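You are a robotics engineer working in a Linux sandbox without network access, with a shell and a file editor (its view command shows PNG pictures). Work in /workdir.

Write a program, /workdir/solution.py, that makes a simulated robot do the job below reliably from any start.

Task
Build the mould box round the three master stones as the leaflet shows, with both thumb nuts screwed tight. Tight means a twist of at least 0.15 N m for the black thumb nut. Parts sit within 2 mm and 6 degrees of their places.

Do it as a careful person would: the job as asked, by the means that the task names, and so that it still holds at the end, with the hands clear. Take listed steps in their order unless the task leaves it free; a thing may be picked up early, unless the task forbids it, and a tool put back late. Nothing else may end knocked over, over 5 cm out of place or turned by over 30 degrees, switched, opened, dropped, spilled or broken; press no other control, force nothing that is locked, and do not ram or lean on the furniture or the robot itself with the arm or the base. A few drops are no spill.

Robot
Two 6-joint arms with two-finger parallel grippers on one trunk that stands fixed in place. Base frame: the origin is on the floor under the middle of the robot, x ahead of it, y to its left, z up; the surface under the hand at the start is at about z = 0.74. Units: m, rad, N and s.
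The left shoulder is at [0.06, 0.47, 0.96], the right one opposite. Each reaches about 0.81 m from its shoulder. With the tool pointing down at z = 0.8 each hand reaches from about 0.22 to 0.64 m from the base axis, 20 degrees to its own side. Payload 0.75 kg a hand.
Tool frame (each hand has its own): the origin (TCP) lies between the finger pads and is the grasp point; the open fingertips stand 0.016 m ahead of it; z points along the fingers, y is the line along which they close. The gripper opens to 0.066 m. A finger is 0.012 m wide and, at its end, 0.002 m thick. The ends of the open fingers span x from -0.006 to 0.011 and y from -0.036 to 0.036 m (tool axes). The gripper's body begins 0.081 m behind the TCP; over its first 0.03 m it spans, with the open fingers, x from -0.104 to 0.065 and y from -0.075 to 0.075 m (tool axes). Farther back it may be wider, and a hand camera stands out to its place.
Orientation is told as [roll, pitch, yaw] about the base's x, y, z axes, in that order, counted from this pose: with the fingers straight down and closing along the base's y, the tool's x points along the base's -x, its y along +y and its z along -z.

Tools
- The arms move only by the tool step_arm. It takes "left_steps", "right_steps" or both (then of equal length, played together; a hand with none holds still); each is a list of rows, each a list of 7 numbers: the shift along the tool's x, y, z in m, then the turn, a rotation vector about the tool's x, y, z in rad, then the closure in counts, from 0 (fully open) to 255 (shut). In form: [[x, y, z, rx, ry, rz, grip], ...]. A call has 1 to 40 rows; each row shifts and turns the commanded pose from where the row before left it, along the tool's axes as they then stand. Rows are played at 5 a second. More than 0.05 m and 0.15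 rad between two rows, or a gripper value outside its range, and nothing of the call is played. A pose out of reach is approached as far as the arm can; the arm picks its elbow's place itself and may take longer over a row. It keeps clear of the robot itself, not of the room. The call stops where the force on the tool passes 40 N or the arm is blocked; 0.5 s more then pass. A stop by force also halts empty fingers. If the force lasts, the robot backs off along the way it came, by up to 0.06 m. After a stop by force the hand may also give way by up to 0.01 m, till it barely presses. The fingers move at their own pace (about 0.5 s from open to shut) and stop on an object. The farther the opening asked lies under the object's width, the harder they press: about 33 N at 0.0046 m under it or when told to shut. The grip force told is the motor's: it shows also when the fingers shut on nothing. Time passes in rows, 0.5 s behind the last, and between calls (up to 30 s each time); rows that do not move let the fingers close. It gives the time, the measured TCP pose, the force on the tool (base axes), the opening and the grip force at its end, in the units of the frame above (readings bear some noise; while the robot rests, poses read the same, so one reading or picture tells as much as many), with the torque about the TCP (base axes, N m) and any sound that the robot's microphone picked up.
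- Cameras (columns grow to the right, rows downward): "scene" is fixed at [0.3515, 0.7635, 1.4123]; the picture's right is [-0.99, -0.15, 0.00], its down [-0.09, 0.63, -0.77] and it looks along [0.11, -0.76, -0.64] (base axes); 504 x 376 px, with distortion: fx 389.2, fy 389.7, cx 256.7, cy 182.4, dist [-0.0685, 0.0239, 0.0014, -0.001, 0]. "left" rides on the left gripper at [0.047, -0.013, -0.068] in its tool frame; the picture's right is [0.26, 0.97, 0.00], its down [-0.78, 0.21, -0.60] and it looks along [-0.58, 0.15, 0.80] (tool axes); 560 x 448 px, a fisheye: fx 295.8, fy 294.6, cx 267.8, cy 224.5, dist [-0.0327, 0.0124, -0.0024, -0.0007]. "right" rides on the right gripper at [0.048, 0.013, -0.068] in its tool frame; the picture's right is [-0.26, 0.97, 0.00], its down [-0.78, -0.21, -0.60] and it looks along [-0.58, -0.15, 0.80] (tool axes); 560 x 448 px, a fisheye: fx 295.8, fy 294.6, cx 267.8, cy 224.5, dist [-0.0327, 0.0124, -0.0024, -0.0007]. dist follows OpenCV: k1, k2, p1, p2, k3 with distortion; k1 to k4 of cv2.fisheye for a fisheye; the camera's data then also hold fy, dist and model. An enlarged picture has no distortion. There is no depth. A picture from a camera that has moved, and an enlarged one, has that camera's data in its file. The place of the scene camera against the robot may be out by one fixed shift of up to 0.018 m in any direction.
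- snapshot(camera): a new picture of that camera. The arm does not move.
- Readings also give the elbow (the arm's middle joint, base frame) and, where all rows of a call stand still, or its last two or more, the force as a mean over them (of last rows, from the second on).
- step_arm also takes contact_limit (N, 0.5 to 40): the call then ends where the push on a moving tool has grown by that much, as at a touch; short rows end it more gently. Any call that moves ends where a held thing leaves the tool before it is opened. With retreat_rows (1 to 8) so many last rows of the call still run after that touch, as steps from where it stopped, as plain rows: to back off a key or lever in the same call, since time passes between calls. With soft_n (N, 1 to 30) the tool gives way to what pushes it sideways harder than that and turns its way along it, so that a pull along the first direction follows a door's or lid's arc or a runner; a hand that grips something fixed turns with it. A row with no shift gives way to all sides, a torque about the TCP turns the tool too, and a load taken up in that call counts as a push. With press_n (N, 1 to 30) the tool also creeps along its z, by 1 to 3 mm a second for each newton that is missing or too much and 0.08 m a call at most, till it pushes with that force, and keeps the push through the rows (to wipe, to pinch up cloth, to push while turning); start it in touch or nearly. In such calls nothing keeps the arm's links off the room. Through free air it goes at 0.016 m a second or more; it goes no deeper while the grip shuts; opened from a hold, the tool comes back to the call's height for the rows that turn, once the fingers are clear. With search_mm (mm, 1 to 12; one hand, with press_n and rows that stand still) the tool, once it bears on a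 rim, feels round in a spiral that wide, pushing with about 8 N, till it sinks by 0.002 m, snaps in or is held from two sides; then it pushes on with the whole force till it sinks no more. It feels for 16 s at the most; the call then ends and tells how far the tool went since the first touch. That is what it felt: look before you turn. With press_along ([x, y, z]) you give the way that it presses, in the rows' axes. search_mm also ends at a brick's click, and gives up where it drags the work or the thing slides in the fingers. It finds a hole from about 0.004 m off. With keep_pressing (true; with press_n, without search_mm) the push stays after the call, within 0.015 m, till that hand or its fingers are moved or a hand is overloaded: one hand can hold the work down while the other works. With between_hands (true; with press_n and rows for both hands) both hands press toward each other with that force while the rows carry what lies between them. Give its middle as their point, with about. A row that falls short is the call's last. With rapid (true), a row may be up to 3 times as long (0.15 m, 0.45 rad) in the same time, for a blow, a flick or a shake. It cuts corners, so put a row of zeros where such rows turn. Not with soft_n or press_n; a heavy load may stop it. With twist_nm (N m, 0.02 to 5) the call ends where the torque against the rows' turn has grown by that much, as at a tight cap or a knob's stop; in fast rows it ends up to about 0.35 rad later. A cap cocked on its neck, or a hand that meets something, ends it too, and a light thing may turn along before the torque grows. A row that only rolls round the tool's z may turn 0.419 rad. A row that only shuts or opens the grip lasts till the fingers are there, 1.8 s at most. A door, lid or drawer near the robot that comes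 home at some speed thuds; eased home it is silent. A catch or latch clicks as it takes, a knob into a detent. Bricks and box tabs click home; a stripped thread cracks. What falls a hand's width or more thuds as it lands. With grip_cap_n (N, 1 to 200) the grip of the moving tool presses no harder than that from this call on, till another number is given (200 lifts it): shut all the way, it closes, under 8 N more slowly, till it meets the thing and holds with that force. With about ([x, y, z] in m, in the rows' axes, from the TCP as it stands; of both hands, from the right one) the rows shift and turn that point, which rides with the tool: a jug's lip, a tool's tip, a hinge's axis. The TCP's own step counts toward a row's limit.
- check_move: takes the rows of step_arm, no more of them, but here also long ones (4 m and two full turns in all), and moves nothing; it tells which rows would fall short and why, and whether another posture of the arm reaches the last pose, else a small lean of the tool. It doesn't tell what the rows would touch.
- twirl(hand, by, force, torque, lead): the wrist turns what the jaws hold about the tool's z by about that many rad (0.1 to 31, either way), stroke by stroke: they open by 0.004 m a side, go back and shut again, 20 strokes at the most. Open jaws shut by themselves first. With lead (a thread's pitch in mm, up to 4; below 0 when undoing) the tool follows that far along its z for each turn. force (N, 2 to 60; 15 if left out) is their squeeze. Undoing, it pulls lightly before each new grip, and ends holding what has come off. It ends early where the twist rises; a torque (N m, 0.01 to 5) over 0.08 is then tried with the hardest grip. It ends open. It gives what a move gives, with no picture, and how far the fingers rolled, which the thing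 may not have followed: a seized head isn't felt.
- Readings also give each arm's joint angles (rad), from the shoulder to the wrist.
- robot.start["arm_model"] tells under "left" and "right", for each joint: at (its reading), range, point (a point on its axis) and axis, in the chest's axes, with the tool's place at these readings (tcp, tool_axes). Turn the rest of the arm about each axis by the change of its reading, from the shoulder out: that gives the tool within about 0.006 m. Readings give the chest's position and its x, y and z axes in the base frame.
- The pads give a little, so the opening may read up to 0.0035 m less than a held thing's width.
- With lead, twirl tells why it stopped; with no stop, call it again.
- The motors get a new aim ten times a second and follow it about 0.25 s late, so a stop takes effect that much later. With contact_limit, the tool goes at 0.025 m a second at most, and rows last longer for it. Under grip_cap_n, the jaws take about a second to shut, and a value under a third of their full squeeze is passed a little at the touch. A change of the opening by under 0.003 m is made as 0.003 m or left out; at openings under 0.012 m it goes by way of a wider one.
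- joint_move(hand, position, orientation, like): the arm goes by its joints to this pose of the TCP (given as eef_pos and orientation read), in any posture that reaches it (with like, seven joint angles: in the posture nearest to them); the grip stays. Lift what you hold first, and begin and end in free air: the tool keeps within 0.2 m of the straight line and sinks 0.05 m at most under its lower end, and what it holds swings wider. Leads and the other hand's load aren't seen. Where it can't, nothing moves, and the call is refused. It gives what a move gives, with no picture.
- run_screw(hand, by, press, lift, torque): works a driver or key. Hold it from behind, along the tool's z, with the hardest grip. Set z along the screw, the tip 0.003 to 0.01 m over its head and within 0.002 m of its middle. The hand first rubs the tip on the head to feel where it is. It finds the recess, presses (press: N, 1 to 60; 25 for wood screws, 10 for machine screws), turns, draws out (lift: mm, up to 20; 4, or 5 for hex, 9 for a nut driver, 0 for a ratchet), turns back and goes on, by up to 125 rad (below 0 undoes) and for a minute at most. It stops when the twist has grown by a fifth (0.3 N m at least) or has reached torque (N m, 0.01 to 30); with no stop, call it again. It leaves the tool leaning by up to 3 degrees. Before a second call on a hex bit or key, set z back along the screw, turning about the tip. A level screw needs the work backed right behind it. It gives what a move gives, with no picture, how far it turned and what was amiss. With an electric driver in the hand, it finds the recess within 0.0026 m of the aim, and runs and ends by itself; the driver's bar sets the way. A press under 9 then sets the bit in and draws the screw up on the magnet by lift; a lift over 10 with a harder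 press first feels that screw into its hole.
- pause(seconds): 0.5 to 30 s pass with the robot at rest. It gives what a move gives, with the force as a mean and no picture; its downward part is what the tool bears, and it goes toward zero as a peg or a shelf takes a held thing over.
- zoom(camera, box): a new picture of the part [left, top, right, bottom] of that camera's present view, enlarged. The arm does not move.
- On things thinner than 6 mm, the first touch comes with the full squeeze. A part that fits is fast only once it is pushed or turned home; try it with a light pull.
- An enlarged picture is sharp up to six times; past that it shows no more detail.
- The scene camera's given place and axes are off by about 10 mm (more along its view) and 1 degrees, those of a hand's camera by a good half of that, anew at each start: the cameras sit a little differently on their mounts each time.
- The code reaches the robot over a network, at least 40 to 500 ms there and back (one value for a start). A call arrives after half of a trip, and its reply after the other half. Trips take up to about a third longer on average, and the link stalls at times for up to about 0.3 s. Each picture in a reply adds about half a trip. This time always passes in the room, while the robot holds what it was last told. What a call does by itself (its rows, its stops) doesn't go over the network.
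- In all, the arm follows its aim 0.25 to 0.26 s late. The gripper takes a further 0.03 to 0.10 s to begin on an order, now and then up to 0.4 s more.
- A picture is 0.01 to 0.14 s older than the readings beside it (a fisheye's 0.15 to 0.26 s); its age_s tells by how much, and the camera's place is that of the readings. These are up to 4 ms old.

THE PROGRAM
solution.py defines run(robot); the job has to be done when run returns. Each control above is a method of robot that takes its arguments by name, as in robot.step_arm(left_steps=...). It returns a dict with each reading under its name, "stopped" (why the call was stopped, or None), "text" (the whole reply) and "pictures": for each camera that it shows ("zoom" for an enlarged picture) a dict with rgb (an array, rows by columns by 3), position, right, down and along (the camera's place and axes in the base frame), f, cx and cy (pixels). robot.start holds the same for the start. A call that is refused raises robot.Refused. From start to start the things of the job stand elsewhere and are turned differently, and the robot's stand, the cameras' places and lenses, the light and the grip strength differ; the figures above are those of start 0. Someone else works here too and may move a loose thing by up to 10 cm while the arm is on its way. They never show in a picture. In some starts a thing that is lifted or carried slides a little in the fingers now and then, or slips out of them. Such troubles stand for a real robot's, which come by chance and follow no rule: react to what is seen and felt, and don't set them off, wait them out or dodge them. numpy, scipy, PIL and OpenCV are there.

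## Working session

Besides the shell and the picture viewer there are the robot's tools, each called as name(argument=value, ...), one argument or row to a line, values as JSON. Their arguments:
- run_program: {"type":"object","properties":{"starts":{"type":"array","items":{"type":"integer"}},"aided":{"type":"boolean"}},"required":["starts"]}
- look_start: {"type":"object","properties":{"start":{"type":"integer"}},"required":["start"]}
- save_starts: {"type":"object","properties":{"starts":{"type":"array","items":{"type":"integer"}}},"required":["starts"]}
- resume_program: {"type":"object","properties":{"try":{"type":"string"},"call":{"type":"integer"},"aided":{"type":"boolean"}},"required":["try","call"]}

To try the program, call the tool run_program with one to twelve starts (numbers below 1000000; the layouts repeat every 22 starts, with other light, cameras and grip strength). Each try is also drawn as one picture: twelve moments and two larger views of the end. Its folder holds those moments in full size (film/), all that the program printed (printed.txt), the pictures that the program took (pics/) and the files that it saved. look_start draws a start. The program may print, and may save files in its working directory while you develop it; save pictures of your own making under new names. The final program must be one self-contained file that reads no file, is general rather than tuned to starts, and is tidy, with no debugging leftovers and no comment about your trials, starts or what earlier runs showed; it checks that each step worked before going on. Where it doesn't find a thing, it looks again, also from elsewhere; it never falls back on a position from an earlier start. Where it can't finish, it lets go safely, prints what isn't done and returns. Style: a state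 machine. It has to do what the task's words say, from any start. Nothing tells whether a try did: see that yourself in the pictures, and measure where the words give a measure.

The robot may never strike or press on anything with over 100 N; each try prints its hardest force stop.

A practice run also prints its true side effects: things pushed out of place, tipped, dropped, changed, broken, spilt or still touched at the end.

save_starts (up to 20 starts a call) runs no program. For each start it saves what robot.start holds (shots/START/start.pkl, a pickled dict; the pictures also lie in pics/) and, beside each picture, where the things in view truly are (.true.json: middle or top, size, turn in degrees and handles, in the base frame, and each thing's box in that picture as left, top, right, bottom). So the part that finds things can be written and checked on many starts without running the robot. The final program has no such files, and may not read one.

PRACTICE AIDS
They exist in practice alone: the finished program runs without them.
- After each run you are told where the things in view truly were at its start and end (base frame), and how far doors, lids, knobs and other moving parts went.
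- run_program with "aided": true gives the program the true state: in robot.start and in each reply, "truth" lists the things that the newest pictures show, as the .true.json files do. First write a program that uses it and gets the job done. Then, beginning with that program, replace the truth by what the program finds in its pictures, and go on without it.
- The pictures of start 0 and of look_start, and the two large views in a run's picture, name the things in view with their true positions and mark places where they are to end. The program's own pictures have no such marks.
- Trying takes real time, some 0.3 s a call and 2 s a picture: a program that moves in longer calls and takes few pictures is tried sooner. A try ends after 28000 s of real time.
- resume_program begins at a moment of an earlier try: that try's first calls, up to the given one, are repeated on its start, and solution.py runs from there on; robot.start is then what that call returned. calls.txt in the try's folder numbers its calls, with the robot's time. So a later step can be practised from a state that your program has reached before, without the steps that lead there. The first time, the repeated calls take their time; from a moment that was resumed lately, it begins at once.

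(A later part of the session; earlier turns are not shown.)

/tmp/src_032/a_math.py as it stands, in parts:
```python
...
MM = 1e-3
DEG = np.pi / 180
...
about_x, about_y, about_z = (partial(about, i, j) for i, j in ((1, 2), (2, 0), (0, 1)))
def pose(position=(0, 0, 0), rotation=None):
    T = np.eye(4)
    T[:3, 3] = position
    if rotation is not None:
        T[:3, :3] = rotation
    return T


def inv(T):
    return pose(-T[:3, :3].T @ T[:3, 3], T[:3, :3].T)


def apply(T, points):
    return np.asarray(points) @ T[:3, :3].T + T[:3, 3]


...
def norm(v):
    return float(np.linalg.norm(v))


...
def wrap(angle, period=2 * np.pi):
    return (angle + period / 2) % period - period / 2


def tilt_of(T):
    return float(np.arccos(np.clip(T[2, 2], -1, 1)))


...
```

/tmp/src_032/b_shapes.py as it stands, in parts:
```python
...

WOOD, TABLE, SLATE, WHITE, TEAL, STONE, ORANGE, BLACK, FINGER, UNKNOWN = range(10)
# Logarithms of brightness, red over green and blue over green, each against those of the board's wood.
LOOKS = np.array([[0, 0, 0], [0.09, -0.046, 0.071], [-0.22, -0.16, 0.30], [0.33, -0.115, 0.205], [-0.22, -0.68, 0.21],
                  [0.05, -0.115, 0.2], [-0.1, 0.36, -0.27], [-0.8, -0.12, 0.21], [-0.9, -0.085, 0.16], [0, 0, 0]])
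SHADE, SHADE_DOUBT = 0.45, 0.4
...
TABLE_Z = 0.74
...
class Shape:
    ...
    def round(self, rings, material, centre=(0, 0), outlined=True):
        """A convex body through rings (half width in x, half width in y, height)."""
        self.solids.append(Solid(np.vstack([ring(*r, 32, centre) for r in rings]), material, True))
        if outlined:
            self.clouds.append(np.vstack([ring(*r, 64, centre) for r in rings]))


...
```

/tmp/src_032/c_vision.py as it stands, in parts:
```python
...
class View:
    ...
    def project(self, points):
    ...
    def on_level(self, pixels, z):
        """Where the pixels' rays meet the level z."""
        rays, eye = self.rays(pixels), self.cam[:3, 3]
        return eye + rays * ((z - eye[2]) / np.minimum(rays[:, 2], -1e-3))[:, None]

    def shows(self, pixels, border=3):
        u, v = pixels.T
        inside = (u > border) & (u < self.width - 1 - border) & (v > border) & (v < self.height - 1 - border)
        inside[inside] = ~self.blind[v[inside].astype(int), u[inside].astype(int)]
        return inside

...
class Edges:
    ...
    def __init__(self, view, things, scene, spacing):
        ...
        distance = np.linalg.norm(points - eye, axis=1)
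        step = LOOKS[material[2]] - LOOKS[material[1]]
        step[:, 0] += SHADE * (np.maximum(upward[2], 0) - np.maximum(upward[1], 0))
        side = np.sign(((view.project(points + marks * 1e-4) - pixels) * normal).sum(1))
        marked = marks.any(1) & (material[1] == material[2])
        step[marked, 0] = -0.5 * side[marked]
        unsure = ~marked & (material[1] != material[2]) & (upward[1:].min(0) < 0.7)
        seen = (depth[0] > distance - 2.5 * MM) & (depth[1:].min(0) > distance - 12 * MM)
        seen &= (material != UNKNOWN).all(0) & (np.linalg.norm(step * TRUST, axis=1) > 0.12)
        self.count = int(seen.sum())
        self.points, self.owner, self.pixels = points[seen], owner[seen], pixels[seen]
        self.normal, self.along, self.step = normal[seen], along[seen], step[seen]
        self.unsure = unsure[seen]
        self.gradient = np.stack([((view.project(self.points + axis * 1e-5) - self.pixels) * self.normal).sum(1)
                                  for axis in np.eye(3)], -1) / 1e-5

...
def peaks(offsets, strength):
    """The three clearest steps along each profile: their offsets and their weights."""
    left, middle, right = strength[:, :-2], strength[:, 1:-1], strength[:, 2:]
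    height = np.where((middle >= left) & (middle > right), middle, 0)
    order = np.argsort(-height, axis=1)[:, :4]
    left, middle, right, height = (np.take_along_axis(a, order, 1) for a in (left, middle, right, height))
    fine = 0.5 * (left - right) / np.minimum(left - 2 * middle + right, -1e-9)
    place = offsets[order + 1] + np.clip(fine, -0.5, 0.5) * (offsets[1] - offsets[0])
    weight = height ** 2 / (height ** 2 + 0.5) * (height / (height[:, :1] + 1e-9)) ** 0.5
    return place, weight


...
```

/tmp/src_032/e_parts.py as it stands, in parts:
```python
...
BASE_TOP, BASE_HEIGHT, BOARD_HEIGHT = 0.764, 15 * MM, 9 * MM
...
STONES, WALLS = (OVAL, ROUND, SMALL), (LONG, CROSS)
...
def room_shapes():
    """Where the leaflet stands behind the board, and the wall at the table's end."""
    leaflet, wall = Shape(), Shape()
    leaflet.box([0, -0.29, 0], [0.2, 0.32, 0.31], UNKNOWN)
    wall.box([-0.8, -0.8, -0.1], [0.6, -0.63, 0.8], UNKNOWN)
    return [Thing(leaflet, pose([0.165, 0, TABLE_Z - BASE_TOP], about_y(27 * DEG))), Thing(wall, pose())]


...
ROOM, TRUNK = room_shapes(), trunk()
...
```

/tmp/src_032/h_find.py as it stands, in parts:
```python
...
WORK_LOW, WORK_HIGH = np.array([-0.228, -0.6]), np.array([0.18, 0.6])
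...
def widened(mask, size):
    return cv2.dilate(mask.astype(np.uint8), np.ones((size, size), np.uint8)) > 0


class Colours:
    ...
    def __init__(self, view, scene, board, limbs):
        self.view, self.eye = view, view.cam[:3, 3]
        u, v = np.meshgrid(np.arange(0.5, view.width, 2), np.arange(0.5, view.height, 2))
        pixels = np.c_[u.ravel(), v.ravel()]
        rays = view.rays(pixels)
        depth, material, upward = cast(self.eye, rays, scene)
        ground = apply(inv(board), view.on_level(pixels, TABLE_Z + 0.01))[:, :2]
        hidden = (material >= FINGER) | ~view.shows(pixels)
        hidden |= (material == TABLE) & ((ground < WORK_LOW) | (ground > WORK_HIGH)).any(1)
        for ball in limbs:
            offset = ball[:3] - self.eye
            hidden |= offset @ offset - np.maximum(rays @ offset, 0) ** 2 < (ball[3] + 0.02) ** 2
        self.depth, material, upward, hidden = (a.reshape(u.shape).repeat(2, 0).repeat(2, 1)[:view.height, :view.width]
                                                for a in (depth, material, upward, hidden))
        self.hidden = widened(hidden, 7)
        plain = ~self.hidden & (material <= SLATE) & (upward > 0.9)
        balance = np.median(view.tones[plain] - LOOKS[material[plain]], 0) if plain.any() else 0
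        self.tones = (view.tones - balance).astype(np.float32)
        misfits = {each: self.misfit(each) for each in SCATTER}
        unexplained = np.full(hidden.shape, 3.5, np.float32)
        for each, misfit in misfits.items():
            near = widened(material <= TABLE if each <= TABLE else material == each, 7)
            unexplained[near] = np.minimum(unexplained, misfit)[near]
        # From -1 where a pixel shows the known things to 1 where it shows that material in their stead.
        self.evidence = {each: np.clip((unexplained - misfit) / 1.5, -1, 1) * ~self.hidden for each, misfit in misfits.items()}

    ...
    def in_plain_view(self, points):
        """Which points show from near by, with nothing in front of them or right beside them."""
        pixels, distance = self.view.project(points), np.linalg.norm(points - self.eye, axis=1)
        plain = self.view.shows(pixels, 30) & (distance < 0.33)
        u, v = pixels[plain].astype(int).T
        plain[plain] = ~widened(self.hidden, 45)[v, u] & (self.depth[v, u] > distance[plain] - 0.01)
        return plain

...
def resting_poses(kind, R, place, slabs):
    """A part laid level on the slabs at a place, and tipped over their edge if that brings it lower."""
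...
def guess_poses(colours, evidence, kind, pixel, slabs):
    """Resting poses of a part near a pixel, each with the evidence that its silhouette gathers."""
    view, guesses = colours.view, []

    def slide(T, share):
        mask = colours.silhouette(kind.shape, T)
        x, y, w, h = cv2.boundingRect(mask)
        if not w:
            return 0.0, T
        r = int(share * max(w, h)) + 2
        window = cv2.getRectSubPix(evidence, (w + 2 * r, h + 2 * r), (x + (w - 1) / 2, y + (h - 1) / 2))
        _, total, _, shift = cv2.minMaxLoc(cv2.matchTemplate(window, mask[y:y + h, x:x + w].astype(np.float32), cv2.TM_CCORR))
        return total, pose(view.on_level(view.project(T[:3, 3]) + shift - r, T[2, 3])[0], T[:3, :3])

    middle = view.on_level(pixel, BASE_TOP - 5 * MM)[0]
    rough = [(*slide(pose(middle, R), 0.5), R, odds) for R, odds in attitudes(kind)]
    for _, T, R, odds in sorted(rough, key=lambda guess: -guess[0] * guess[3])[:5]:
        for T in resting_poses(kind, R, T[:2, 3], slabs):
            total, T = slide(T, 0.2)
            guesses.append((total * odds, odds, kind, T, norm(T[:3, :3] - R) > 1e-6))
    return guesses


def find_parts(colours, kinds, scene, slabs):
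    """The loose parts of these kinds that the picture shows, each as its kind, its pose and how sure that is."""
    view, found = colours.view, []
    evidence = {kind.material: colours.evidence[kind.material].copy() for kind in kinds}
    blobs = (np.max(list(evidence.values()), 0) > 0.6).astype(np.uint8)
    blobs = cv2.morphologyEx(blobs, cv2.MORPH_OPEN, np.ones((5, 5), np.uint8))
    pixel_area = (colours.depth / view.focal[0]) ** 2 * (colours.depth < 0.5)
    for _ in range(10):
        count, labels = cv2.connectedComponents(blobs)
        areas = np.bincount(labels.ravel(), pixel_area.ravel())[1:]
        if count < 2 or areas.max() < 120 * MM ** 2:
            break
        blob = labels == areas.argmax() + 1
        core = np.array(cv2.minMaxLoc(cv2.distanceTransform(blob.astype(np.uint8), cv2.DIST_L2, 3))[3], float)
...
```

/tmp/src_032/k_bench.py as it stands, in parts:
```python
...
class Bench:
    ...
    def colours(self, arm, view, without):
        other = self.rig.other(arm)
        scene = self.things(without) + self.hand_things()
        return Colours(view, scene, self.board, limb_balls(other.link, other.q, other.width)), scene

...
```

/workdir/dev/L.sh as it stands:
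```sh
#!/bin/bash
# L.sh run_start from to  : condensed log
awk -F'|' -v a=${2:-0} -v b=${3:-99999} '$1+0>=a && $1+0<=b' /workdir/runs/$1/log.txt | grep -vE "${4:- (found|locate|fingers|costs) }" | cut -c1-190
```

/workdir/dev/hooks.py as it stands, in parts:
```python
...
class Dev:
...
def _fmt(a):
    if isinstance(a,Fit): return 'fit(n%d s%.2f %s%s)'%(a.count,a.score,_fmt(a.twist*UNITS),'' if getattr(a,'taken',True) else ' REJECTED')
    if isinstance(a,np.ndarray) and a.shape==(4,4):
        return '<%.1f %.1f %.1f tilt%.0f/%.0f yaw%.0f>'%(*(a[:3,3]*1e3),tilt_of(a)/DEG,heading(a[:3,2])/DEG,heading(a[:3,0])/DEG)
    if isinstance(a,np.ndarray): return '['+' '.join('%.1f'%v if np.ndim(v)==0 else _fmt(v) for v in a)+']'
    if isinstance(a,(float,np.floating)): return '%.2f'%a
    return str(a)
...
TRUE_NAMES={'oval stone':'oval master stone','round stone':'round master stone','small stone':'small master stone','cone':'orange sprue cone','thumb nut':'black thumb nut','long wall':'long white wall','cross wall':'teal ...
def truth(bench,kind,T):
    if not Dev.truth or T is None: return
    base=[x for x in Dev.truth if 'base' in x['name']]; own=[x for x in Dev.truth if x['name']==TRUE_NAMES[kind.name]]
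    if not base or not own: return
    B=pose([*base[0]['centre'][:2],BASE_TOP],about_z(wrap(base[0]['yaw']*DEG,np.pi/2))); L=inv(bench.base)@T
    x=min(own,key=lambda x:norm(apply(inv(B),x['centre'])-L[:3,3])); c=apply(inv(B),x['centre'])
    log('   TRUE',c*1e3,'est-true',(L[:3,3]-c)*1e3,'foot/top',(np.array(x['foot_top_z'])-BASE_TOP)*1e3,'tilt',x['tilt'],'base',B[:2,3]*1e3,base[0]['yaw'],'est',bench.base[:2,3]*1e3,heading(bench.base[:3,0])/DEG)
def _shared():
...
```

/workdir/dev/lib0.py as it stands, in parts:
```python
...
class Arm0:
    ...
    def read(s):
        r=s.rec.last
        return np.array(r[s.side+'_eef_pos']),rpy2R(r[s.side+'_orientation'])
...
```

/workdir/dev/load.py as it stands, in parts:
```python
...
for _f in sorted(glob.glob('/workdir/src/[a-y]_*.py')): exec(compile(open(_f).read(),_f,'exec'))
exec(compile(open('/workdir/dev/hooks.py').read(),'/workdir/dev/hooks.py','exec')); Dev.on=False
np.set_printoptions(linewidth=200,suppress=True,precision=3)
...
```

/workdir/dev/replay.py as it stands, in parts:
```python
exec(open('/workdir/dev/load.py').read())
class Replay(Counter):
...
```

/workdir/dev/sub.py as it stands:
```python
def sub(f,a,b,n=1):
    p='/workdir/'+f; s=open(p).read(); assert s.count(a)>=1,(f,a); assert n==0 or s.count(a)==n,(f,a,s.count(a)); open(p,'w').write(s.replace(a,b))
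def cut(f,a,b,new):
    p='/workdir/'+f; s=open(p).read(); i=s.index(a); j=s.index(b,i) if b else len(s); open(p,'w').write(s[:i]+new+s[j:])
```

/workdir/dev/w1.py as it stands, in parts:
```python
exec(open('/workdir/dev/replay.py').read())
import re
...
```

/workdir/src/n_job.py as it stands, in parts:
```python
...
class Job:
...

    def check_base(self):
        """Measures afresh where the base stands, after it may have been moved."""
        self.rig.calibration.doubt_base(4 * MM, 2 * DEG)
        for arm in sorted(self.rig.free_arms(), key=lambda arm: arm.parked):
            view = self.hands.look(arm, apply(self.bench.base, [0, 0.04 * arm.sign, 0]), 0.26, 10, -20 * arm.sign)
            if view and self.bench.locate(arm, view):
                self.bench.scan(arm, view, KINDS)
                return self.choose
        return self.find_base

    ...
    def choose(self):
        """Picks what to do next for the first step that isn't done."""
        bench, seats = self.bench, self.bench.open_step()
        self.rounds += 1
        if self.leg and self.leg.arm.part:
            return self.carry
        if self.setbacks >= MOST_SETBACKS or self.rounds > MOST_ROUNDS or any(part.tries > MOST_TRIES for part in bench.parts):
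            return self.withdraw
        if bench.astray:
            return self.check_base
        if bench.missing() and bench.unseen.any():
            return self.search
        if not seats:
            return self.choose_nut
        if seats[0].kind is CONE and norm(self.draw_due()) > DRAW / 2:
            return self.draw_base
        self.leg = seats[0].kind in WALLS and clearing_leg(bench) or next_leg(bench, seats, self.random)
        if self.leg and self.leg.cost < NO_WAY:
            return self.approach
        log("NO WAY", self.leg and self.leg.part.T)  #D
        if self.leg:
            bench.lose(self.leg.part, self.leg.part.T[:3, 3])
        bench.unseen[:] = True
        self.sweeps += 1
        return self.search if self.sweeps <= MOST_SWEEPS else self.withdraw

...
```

```bash
cd /workdir; python - <<'E'
exec(open('/workdir/dev/sub.py').read())
sub('src/b_shapes.py','''WOOD, TABLE, SLATE, WHITE, TEAL, STONE, ORANGE, BLACK, FINGER, UNKNOWN = range(10)''','''WOOD, TABLE, SLATE, WHITE, TEAL, STONE, ORANGE, BLACK, FINGER, UNKNOWN, BACKDROP = range(11)''')
sub('src/b_shapes.py','''[-0.9, -0.085, 0.16], [0, 0, 0]])''','''[-0.9, -0.085, 0.16], [0, 0, 0], [0, 0, 0]])''')
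sub('src/c_vision.py','(material != UNKNOWN).all(0)','(material < UNKNOWN).all(0)')
sub('src/c_vision.py','The three clearest steps','The clearest steps')
sub('src/e_parts.py','[0.2, 0.32, 0.31], UNKNOWN)','[0.2, 0.32, 0.31], BACKDROP)')
sub('src/h_find.py','''        hidden = (material >= FINGER) | ~view.shows(pixels)
        hidden |= (material == TABLE) & ((ground < WORK_LOW) | (ground > WORK_HIGH)).any(1)
''','''        hidden = (material == FINGER) | (material == UNKNOWN) | ~view.shows(pixels)
        material[(material == TABLE) & ((ground < WORK_LOW) | (ground > WORK_HIGH)).any(1)] = BACKDROP
''')
sub('src/h_find.py','''        self.hidden = widened(hidden, 7)
''','''        self.hidden, self.backdrop = widened(hidden, 7), widened(material == BACKDROP, 7)
''')
sub('src/h_find.py','''            near = widened(material <= TABLE if each <= TABLE else material == each, 7)
''','''            near = widened(material <= TABLE if each <= TABLE else material == each, 7) | self.backdrop & (each in (TABLE, WHITE))
''')
sub('src/h_find.py','''~widened(self.hidden, 45)[v, u]''','''~widened(self.hidden | self.backdrop, 45)[v, u]''')
sub('src/h_find.py','''    blobs = (np.max(list(evidence.values()), 0) > 0.6).astype(np.uint8)
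''','''    blobs = ((np.max(list(evidence.values()), 0) > 0.6) & ~colours.backdrop).astype(np.uint8)
''')
sub('src/h_find.py','''        for T in resting_poses(kind, R, T[:2, 3], slabs):
            total, T = slide(T, 0.2)
''','''        low = (kind.shape.corners @ R[2]).min()
        places = [view.on_level(view.project(T[:3, 3]), level - low)[0, :2] for level in LEVELS]
        poses = {round(T[2, 3] / (2 * MM)): T for place in places for T in resting_poses(kind, R, place, slabs)}
        for T in poses.values():
            total, T = slide(T, 0.2)
''')
E
grep -n "def resting_poses" -B3 src/h_find.py; python dev/W.py 032 long | cut -c1-200; python dev/W.py 030 long | cut -c1-200;  python dev/drift.py 032
```

```text
111-TIPS = np.array([np.eye(3)] + [rot(about_z(way * DEG) @ Y * tip * DEG) for way in range(0, 360, 45) for tip in range(5, 41, 4)])
112-
113-
114:def resting_poses(kind, R, place, slabs):
032_start44 @235 l far x-66.6 l45 n2 g0.80 v | @260 l near x-1.1 l20 n2 g0.76 v
032_start46 @223 l near x-5.2 l38 n2 g0.76 v | @249 r far x-1.1 l20 n2 g0.79 v | @276 l near x-5.2 l38 n2 g0.77 v
032_start48 @261 l far x-5.2 l38 n2 g0.72 v | @289 l near x1.3 l10 n2 g0.74 v
032_start50 @317 l near x-25.2 l38 n5 g0.73 v | @368 r far x-66.6 l45 n2 g0.76 v | @394 l near x-25.2 l38 n3 g0.73 v
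032_start51 @223 l far x-25.2 l38 n2 g0.79 v | @251 l near x1.3 l10 n2 g0.78 v
032_start53 @241 l near x-5.2 l38 n2 g0.81 v | @270 r far x-25.2 l38 n2 g0.74 v | @300 l near x-23.4 l30 n2 g0.79 v
032_start54 @383 l near x-5.2 l38 n2 g0.73 v | @408 l far x-67.6 l50 n2 g0.70 v
032_start55 @228 l far x-5.2 l38 n2 g0.72 v | @255 l near x1.3 l10 n2 g0.66 v
032_start57 @246 l near x-5.2 l38 n3 g0.68 v | @284 r far x-1.1 l20 n2 g0.72 v | @313 l near x-5.2 l38 n3 g0.70 v
032_start60 @265 l near x-66.6 l45 n13 g0.73 Xv | @400 r far x-92.6 l50 n2 g0.72 v
032_start61 
032_start62 @350 l near x-67.6 l50 n2 g0.72 v | @378 r far x-5.2 l38 n4 g0.76 v | @427 l near x-67.6 l50 n2 g0.75 v
030_start23 @331 l far x-5.2 l38 n2 g0.79 v | @356 l near x1.3 l10 n2 g0.77 v
030_start25 @237 l far x-66.6 l45 n4 g0.75 v | @284 l near x-1.1 l20 n3 g0.70 v
030_start27 @229 l far x-26.6 l45 n2 g0.81 v | @257 l near x-1.1 l20 n2 g0.78 v
030_start28 @270 l near x-25.2 l38 n18 g0.57 XX | @463 l near x-25.2 l38 n18 g0.56 XX | @651 l near x-25.2 l38 n14 g0.52 Xv | @789 r far x-67.6 l50 n4 g0.78 v | @839 l near x-26.6 l45 n18 g0.56 XXX | 
030_start30 @406 l near x-26.6 l45 n2 g0.72 v | @432 r far x-5.2 l38 n2 g0.84 v | @461 l near x-26.6 l45 n2 g0.66 v
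030_start34 @234 l near x-5.2 l38 n3 g0.71 v | @272 r far x-1.1 l20 n2 g0.82 v | @299 l near x-5.2 l38 n2 g0.66 v
030_start36 @228 l near x-5.2 l38 n2 g0.76 v | @258 r far x-1.1 l20 n2 g0.86 v | @284 l near x-5.2 l38 n2 g0.79 v
030_start37 @424 l far x-25.2 l38 n3 g0.82 v | @463 l near x1.3 l10 n4 g0.82 v
030_start38 @243 r far x-92.6 l50 n2 g0.79 v | @267 l near x-79.6 l50 n4 g0.81 v
030_start39 @369 l far x-92.6 l50 n2 g0.79 v | @396 l near x-3.4 l30 n2 g0.70 v
030_start40 @343 r far x-92.6 l50 n2 g0.79 v | @370 l near x-79.6 l50 n2 g0.82 v
030_start41 @433 l far x-66.6 l45 n3 g0.85 v | @469 l near x-1.1 l20 n2 g0.82 v
start44 ff 33.9 cone(-3,0,0) long(-1,-1,0) cross(-1,-2,0) thumb(-1,-2,0) screw(-1,-2,0) screw(-3,-2,-1) end(-1,-3,-1)
start46 ff 33.8 cone(0,0,0) long(0,0,0) cross(0,-2,0) thumb(0,-2,0) screw(1,-2,0) screw(2,-1,1) end(1,1,1)
start48 ff 33.9 cone(-1,0,0) long(-1,0,0) cross(-1,-1,0) thumb(-1,0,0) screw(-2,-2,0) screw(-1,3,0) end(-2,5,0)
start50 ff 33.8 draw(-2,-1,-1) cone(-2,-1,-1) long(-25,-2,-2) cross(-26,-2,-2) thumb(-26,-1,-2) screw(-25,-2,-2) screw(-26,-3,-3) end(-26,-4,-3)
start51 ff 33.7 cone(0,1,0) long(0,1,0) cross(0,0,0) thumb(0,0,0) screw(0,0,1) screw(1,1,0) end(-1,2,-1)
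start53 ff 33.7 cone(-3,-1,0) long(-3,-1,0) cross(-3,-4,0) thumb(-3,-4,0) screw(-2,-4,1) screw(-4,-4,1) end(-5,0,1)
start54 ff 26.9 cone(-1,0,0) long(-2,-1,0) cross(-1,-3,0) thumb(-1,-3,0) screw(-1,-3,0) screw(-2,0,0) end(-3,0,1)
start55 ff 23.0 cone(-2,-1,0) long(-2,-1,0) cross(-1,-2,0) thumb(-1,-2,0) screw(0,-3,0) screw(0,-2,0) end(0,-2,0)
start57 ff 33.7 cone(-1,0,0) long(-1,0,0) cross(1,-4,0) thumb(1,-2,0) screw(1,-2,0) screw(2,1,1) end(3,0,1)
start60 ff 23.7 draw(-3,-1,0) cone(-3,-1,0) long(-27,13,-1) cross(-21,-20,3) thumb(-21,-20,3) screw(-20,-22,2) screw(-28,-24,-1) end(-31,-23,0)
start61 ff 30.0 draw(-3,1,0) cone(-3,1,0) end(-27,16,0)
start62 ff 33.8 draw(-2,-1,0) cone(-2,-1,0) long(-24,11,-1) cross(-24,13,-1) thumb(-24,13,-1) screw(-24,12,-1) screw(-26,16,0) end(-26,16,0)
```

```bash
cd /workdir; python - <<'E'
exec(open('/workdir/dev/sub.py').read())
sub('src/h_find.py','''TIPS = np.array(''','''LEVELS = (TABLE_Z, BASE_TOP - BASE_HEIGHT, BASE_TOP)
TIPS = np.array(''')
E
cat > dev/reg.py <<'E'
# compares the present finder with the one of /tmp/src_032 on the scans of aided runs
import sys,glob,os
NEW={}; exec(open('/workdir/dev/load.py').read(),NEW)
for _f in sorted(glob.glob('/tmp/src_032/[a-y]_*.py')): exec(compile(open(_f).read(),_f,'exec'))
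exec(compile(open('/workdir/dev/hooks.py').read(),'hooks','exec')); Dev.on=False
exec(open('/workdir/dev/replay.py').read().split('\n',1)[1])
def keep(*a): pass
def log(*a): pass
cv2.setNumThreads(1)
def conv(t):
    if t.shape is ROOM[0].shape: return NEW['Thing'](NEW['ROOM'][0].shape,t.T)
    return t
_C=Colours; _fp=find_parts; LAST=[]
def Colours(view,scene,board,limbs):
    LAST[:]=[view,scene,board,limbs]; return _C(view,scene,board,limbs)
def err(job,kind,T):
    tr=[x for c in range(Dev.call,max(Dev.call-400,0),-1) if c in R.r for x in (R.r[c][2].get('truth') or [])]
    base=[x for x in tr if 'base' in x['name']][0]
    now=R.r[Dev.call][2].get('truth') or []
    own=[x for x in now if x['name']==TRUE_NAMES[kind.name]]
    if not own: return '%s:ghost'%kind.name[:5],99
    B=pose([*base['centre'][:2],BASE_TOP],about_z(wrap(base['yaw']*DEG,np.pi/2))); L=inv(job.bench.base)@T
    d=min(((L[:3,3]-apply(inv(B),x['centre']))*1e3 for x in own),key=norm)
    return '%s:(%.0f,%.0f,%.0f)t%.0f'%(kind.name[:5],*d,tilt_of(T)/DEG),norm(d)
def find_parts(colours,kinds,scene,slabs):
    t0=time.time(); old=_fp(colours,kinds,scene,slabs); t1=time.time()
    view,sc,board,limbs=LAST; sc=[conv(t) for t in sc]
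    nk={k.name:k for k in NEW['KINDS']}
    new=NEW['find_parts'](NEW['Colours'](view,sc,board,limbs),{nk[k.name] for k in kinds},sc,slabs); t2=time.time()
    eo=sorted(err(job,k,T) for k,T,s in old); en=sorted(err(job,k,T) for k,T,s in new)
    same=len(old)==len(new) and all(min(norm(a[1][:3,3]-b[1][:3,3]) for b in new)<2*MM for a in old)
    print(run,Dev.call,'SAME' if same else 'DIFF','%.1f %.1f'%(t1-t0,t2-t1),' '.join(e[0] for e in eo),'' if same else '  ==>  '+' '.join(e[0] for e in en),flush=True)
    return old
for run in sys.argv[1:]:
    R=Replay(run)
    for f in sorted(glob.glob(R.dir+'/ck/*')):
        c,st=os.path.basename(f)[:-4].split('_',1)
        if st not in('survey','search','approach','check_base'): continue
        job=R.job(int(c),st)
        if st=='approach' and job.leg.part.kind in WALLS: continue
        try: getattr(job,st)()
        except Exception as e: print(run,c,'EXC',repr(e)[:80])
E
export OMP_NUM_THREADS=1 OPENBLAS_NUM_THREADS=1
(python dev/reg.py 032_start61 032_start44 032_start46 032_start48 032_start50 032_start51 > /tmp/reg1.txt 2>&1 &)
(python dev/reg.py 032_start62 032_start53 032_start54 032_start55 032_start57 032_start60 > /tmp/reg2.txt 2>&1 &)
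python dev/W.py 032 cross | cut -c1-220
```

```text
032_start44 @288 r #3 x-25.1 l20 n5 g0.61 v | @334 r #2 x-74.6 l45 n5 g0.73 v | @376 l #1 x-18.6 l45 n4 g0.78 v | @414 r #3 x-25.1 l20 n5 g0.66 v | @461 r #4 x-22.7 l10 n5 g0.66 v
032_start46 @303 r #1 x-17.2 l38 n5 g0.75 v | @347 r #2 x-22.7 l10 n5 g0.67 v | @393 r #3 x-22.7 l10 n5 g0.70 v | @429 r #4 x-22.7 l10 n5 g0.68 v
032_start48 @315 r #3 x-25.1 l20 n5 g0.68 v | @359 r #2 x-17.2 l38 n14 g0.69 Xv | @476 l #1 x-17.2 l38 n5 g0.73 v | @517 r #3 x-30.7 l10 n5 g0.72 v | @560 r #4 x-22.7 l10 n5 g0.71 v
032_start50 @430 r #2 x-17.2 l38 n5 g0.68 v | @469 l #1 x-17.2 l38 n5 g0.80 v | @514 r #2 x-17.2 l38 n5 g0.69 v | @563 r #3 x-25.1 l20 n5 g0.68 v | @611 r #4 x-22.7 l10 n5 g0.67 v
032_start51 @279 r #3 x-13.1 l20 n5 g0.52 v | @320 r #2 x-17.2 l38 n5 g0.65 v | @366 l #1 x-17.2 l38 n5 g0.77 v | @412 r #3 x-25.1 l20 n5 g0.60 v | @454 r #4 x-22.7 l10 n5 g0.54 v
032_start53 @328 r #2 x-15.4 l30 n5 g0.58 v | @374 l #1 x-17.2 l38 n5 g0.79 v | @422 r #2 x-15.4 l30 n5 g0.60 v | @470 r #3 x-22.7 l10 n5 g0.58 v | @517 r #4 x-22.7 l10 n5 g0.56 v
032_start54 @438 r #1 x-25.1 l20 n5 g0.68 v | @484 r #2 x-22.7 l10 n5 g0.69 v | @526 r #3 x-22.7 l10 n5 g0.72 v | @571 r #4 x-22.7 l10 n5 g0.74 v
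032_start55 @284 r #3 x-13.1 l20 n5 g0.66 v | @327 r #2 x-17.2 l38 n5 g0.77 v | @374 l #1 x-17.2 l38 n5 g0.65 v | @421 r #3 x-25.1 l20 n5 g0.69 v | @462 r #4 x-22.7 l10 n5 g0.68 v
032_start57 @349 r #1 x-17.2 l38 n5 g0.67 v | @395 r #2 x-22.7 l10 n5 g0.58 v | @440 r #3 x-22.7 l10 n5 g0.60 v | @484 r #4 x-22.7 l10 n5 g0.57 v
032_start60 @426 r #1 x-25.1 l20 n6 g0.58 v | @477 r #2 x-22.7 l10 n5 g0.64 v | @516 r #3 x-22.7 l10 n5 g0.60 v | @562 r #4 x-22.7 l10 n5 g0.50 v
032_start61 
032_start62 @457 r #1 x-27.4 l30 n5 g0.71 v | @504 r #2 x-25.1 l20 n5 g0.70 v | @548 r #3 x-22.7 l10 n6 g0.74 v | @595 r #4 x-22.7 l10 n5 g0.73 v
```

```bash
cd /workdir; dev/L.sh 032_start48 359 476 " (found|locate|fingers|costs|==) " | cut -c1-150 | sed -e 's/foot\/top//' -e 's/ est \[.*//' | head -130
```

```text
359|589 sight cross wall [0.1 -0.1 0.2 -0.1 -0.1 0.0] 0.78
359|589    TRUE [0.0 -41.0 22.0] est-true [0.1 -0.0 0.7]  [0.0 45.0] tilt 0 base [462.0 8.0] -90.00
359|589 VERIFY cross wall 3 [0.2 0.1 0.4] 0.18
359|589 leg right cross wall <508.5 -194.5 771.5 tilt0/0 yaw0> to cross wall 2 <-17.2 0.0 21.5 tilt142/0 yaw180> 5.48
364|600 sight cross wall [0.0 0.6 -1.8 0.1 -1.2 0.4] 0.48
364|600    TRUE [41.0 -204.0 7.0] est-true [3.6 -0.8 -1.3]  [-15.0 30.0] tilt 0 base [462.0 8.0] -90.00
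365|602 close in [0.1 0.5 0.7 0.1 0.1 0.1]
366|603 width 4.80
370|612 witness <462.0 251.8 961.3 tilt130/-86 yaw94>
374|619 gauge [0.1 -0.3 -3.3 0.2 1.2 -0.2] 0.69
374|619    TRUE [-3.0 44.0 90.0] est-true [0.9 -0.8 0.4]  [66.0 114.0] tilt 1 base [462.0 8.0] -90.00
374|619 INSERT 0 [3.3 66.6 69.2] [-2.1 2.0 67.9 0.1 1.0 -0.0]
375|621 settle [1.2 1.5 1.9]
376|622 settle [0.8 -2.8 -2.7]
377|624 settle [1.4 -4.2 -3.5]
378|625 settle [0.9 -1.0 -0.3]
380|625 gauge [1.3 -0.1 0.9 -0.0 -0.5 0.0] 0.65
380|625    TRUE [0.0 41.0 69.0] est-true [0.4 0.0 -0.2]  [46.0 92.0] tilt 0 base [462.0 8.0] -90.00
380|625 INSERT 1 [0.8 45.3 47.3] [0.4 -0.1 46.3 0.0 -0.8 -0.2]
381|627 settle [2.0 5.6 6.2]
382|628 settle [1.7 -0.3 0.0]
383|630 settle [0.5 -1.8 -1.2]
384|631 settle [0.7 -3.1 -2.7]
385|633   feel 0 [1.5 45.7 45.8]
386|636   feel 1.20 [0.3 42.3 42.3]
388|636 gauge [-0.9 -0.0 -1.0 -0.0 0.5 0.0] 0.63
388|636    TRUE [0.0 41.0 65.0] est-true [-0.1 -0.1 0.0]  [42.0 88.0] tilt 1 base [462.0 8.0] -90.00
388|636 INSERT 2 [0.4 41.8 43.3] [-0.1 -0.2 42.5 -0.1 0.6 0.1]
389|638 settle [1.3 -0.0 0.1]
390|640 settle [1.0 -1.6 -1.6]
391|641 settle [0.5 3.1 3.2]
392|642 settle [0.4 3.5 3.8]
393|644   feel 0 [0.5 45.4 45.5]
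394|648   feel 1.20 [1.6 38.8 39.1]
396|648 gauge [-0.3 0.0 -0.3 -0.1 0.4 0.1] 0.66
396|648    TRUE [-2.0 41.0 61.0] est-true [0.5 -0.4 0.6]  [39.0 84.0] tilt 0 base [462.0 8.0] -90.00
396|648 INSERT 3 [1.9 38.3 39.9] [-1.5 -0.6 39.1 -0.1 0.6 0.1]
397|650 settle [0.8 1.7 2.0]
398|651 settle [0.7 -0.3 0.0]
399|652 settle [1.0 0.3 0.7]
400|654 settle [2.0 3.5 4.1]
402|654 gauge [0.3 0.2 0.8 0.0 -0.2 -0.0] 0.69
402|654    TRUE [0.0 43.0 51.0] est-true [0.4 -2.5 0.4]  [28.0 75.0] tilt 1 base [462.0 8.0] -90.00
402|654 INSERT 4 [0.8 28.4 29.4] [0.4 -0.6 28.9 0.1 -0.4 0.0]
403|656 settle [1.6 -1.5 -1.4]
404|657 settle [1.3 -3.5 -3.3]
405|659 settle [1.3 -6.0 -5.2]
406|660 settle [1.5 4.2 4.7]
407|662   feel 0 [1.2 21.3 21.4]
408|666   feel 1.20 [0.8 23.6 23.7]
409|669   feel 2.20 [0.5 20.9 21.0]
412|671 gauge [-0.6 -0.2 -1.5 0.1 0.4 -0.0] 0.68
412|671    TRUE [0.0 44.0 52.0] est-true [-0.2 0.2 0.4]  [29.0 74.0] tilt 0 base [462.0 8.0] -90.00
412|671 INSERT 5 [3.3 29.3 30.4] [-0.2 3.1 29.9 0.1 0.4 -0.1]
413|672 settle [1.1 0.2 0.4]
414|674 settle [1.6 1.4 1.6]
415|675 settle [1.0 2.2 2.4]
416|677 settle [0.6 -0.3 -0.1]
417|678   feel 0 [0.7 23.8 23.9]
418|682   feel 1.20 [0.8 23.5 24.3]
419|686   feel 2.20 [0.8 23.1 23.7]
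422|687 gauge [0.1 0.1 -0.1 -0.1 0.6 0.1] 0.65
422|687    TRUE [2.0 42.0 55.0] est-true [0.4 -0.8 0.7]  [32.0 78.0] tilt 0 base [462.0 8.0] -90.00
422|687 INSERT 6 [2.3 32.7 33.8] [2.4 0.1 33.2 0.1 0.4 0.2]
423|689 settle [0.5 0.9 1.0]
424|690 settle [0.9 0.6 0.7]
425|692 settle [1.2 0.2 0.2]
426|693 settle [0.4 -0.5 -0.2]
428|693 gauge [0.0 0.0 0.5 0.0 0.1 -0.0] 0.69
428|693    TRUE [0.0 41.0 49.0] est-true [0.1 -0.8 0.4]  [26.0 72.0] tilt 0 base [462.0 8.0] -90.00
428|693 INSERT 7 [1.0 26.6 27.3] [0.1 -0.9 26.9 -0.0 0.2 0.1]
429|695 settle [1.0 -1.1 -1.0]
430|696 settle [0.5 0.2 0.3]
431|698   feel 0 [1.2 22.9 23.8]
432|702   feel 1.20 [0.6 23.0 23.4]
433|705   feel 2.20 [0.9 23.3 23.7]
436|706 gauge [0.1 0.0 -0.1 -0.0 0.9 0.0] 0.72
436|706    TRUE [1.0 41.0 46.0] est-true [0.2 -0.4 0.2]  [22.0 69.0] tilt 1 base [462.0 8.0] -90.00
436|706 INSERT 8 [1.3 22.2 25.2] [1.2 -0.6 23.7 -0.1 1.1 -0.3]
436|706 SETBACK the cross wall doesn't go in
441|718 witness <466.5 189.0 927.9 tilt130/-86 yaw94>
445|724 gauge [0.1 -0.1 0.7 0.2 -0.6 -0.2] 0.69
445|724    TRUE [0.0 42.0 85.0] est-true [0.1 -0.8 0.9]  [62.0 109.0] tilt 1 base [462.0 8.0] -90.00
445|724 INSERT 0 [0.5 62.6 64.3] [0.1 0.0 63.4 -0.3 -0.6 0.2]
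446|726 settle [0.7 0.9 1.2]
447|728 settle [0.6 -2.8 -2.7]
448|729 settle [2.3 -3.6 -2.9]
449|730 settle [0.9 -0.8 -0.6]
451|730 gauge [-0.2 -0.1 0.0 -0.0 -0.0 0.0] 0.74
451|730    TRUE [0.0 41.0 69.0] est-true [-0.2 -0.8 -0.0]  [46.0 91.0] tilt 0 base [462.0 8.0] -90.00
451|730 INSERT 1 [1.2 46.5 46.5] [-0.2 -0.9 46.5 -0.0 -0.0 -0.2]
452|732 settle [1.3 4.7 5.2]
453|734 settle [1.8 0.9 1.3]
454|735 settle [0.4 0.9 0.9]
455|737   feel 0 [1.1 44.0 44.1]
456|740   feel 1.20 [1.6 40.4 40.8]
458|740 gauge [-0.4 -0.1 -1.2 0.0 0.4 0.0] 0.67
458|740    TRUE [1.0 41.0 63.0] est-true [-0.2 0.0 0.8]  [41.0 86.0] tilt 0 base [462.0 8.0] -90.00
458|740 INSERT 2 [0.7 40.6 42.0] [0.8 -0.1 41.3 -0.3 0.5 -0.2]
459|743 settle [0.7 -0.9 -0.5]
460|744 settle [0.7 0.6 0.8]
461|745 settle [0.7 4.2 4.6]
462|747 settle [0.7 0.7 0.7]
464|747 gauge [0.7 0.1 0.5 0.0 -0.1 -0.0] 0.72
464|747    TRUE [0.0 41.0 48.0] est-true [-0.1 -0.9 1.0]  [25.0 71.0] tilt 0 base [462.0 8.0] -90.00
464|747 INSERT 3 [1.0 26.3 26.7] [-0.1 -1.0 26.5 0.1 -0.2 0.0]
465|749 settle [0.6 2.2 2.4]
466|750 settle [1.0 2.5 2.7]
467|751 settle [1.2 -1.9 -1.7]
468|753 settle [0.8 -1.3 -1.2]
469|755   feel 0 [0.8 20.5 20.6]
470|759   feel 1.20 [1.3 15.3 15.8]
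471|761   home [0.9 0.5 0.7]
473|761 gauge [0.3 0.3 0.6 -0.3 -0.0 0.2] 0.78
473|761    TRUE [0.0 42.0 23.0] est-true [0.5 -1.5 -0.4]  [0.0 45.0] tilt 0 base [462.0 8.0] -90.00
473|761 INSERT 4 [1.0 -0.1 0.3] [0.5 -0.6 0.1 0.3 0.1 0.3]
476|765 sight cross wall [0.5 -0.1 0.2 -0.0 -0.0 -0.0] 0.78
476|765    TRUE [1.0 42.0 22.0] est-true [-0.5 -1.0 0.7]  [0.0 45.0] tilt 0 base [462.0 8.0] -90.00
476|765 VERIFY cross wall 2 [0.5 0.1 0.2] 0.05
476|765 leg left cross wall <463.5 -30.3 786.5 tilt0/0 yaw-0> to cross wall 1 <-17.2 0.0 21.5 tilt142/0 yaw180> 4.56
```

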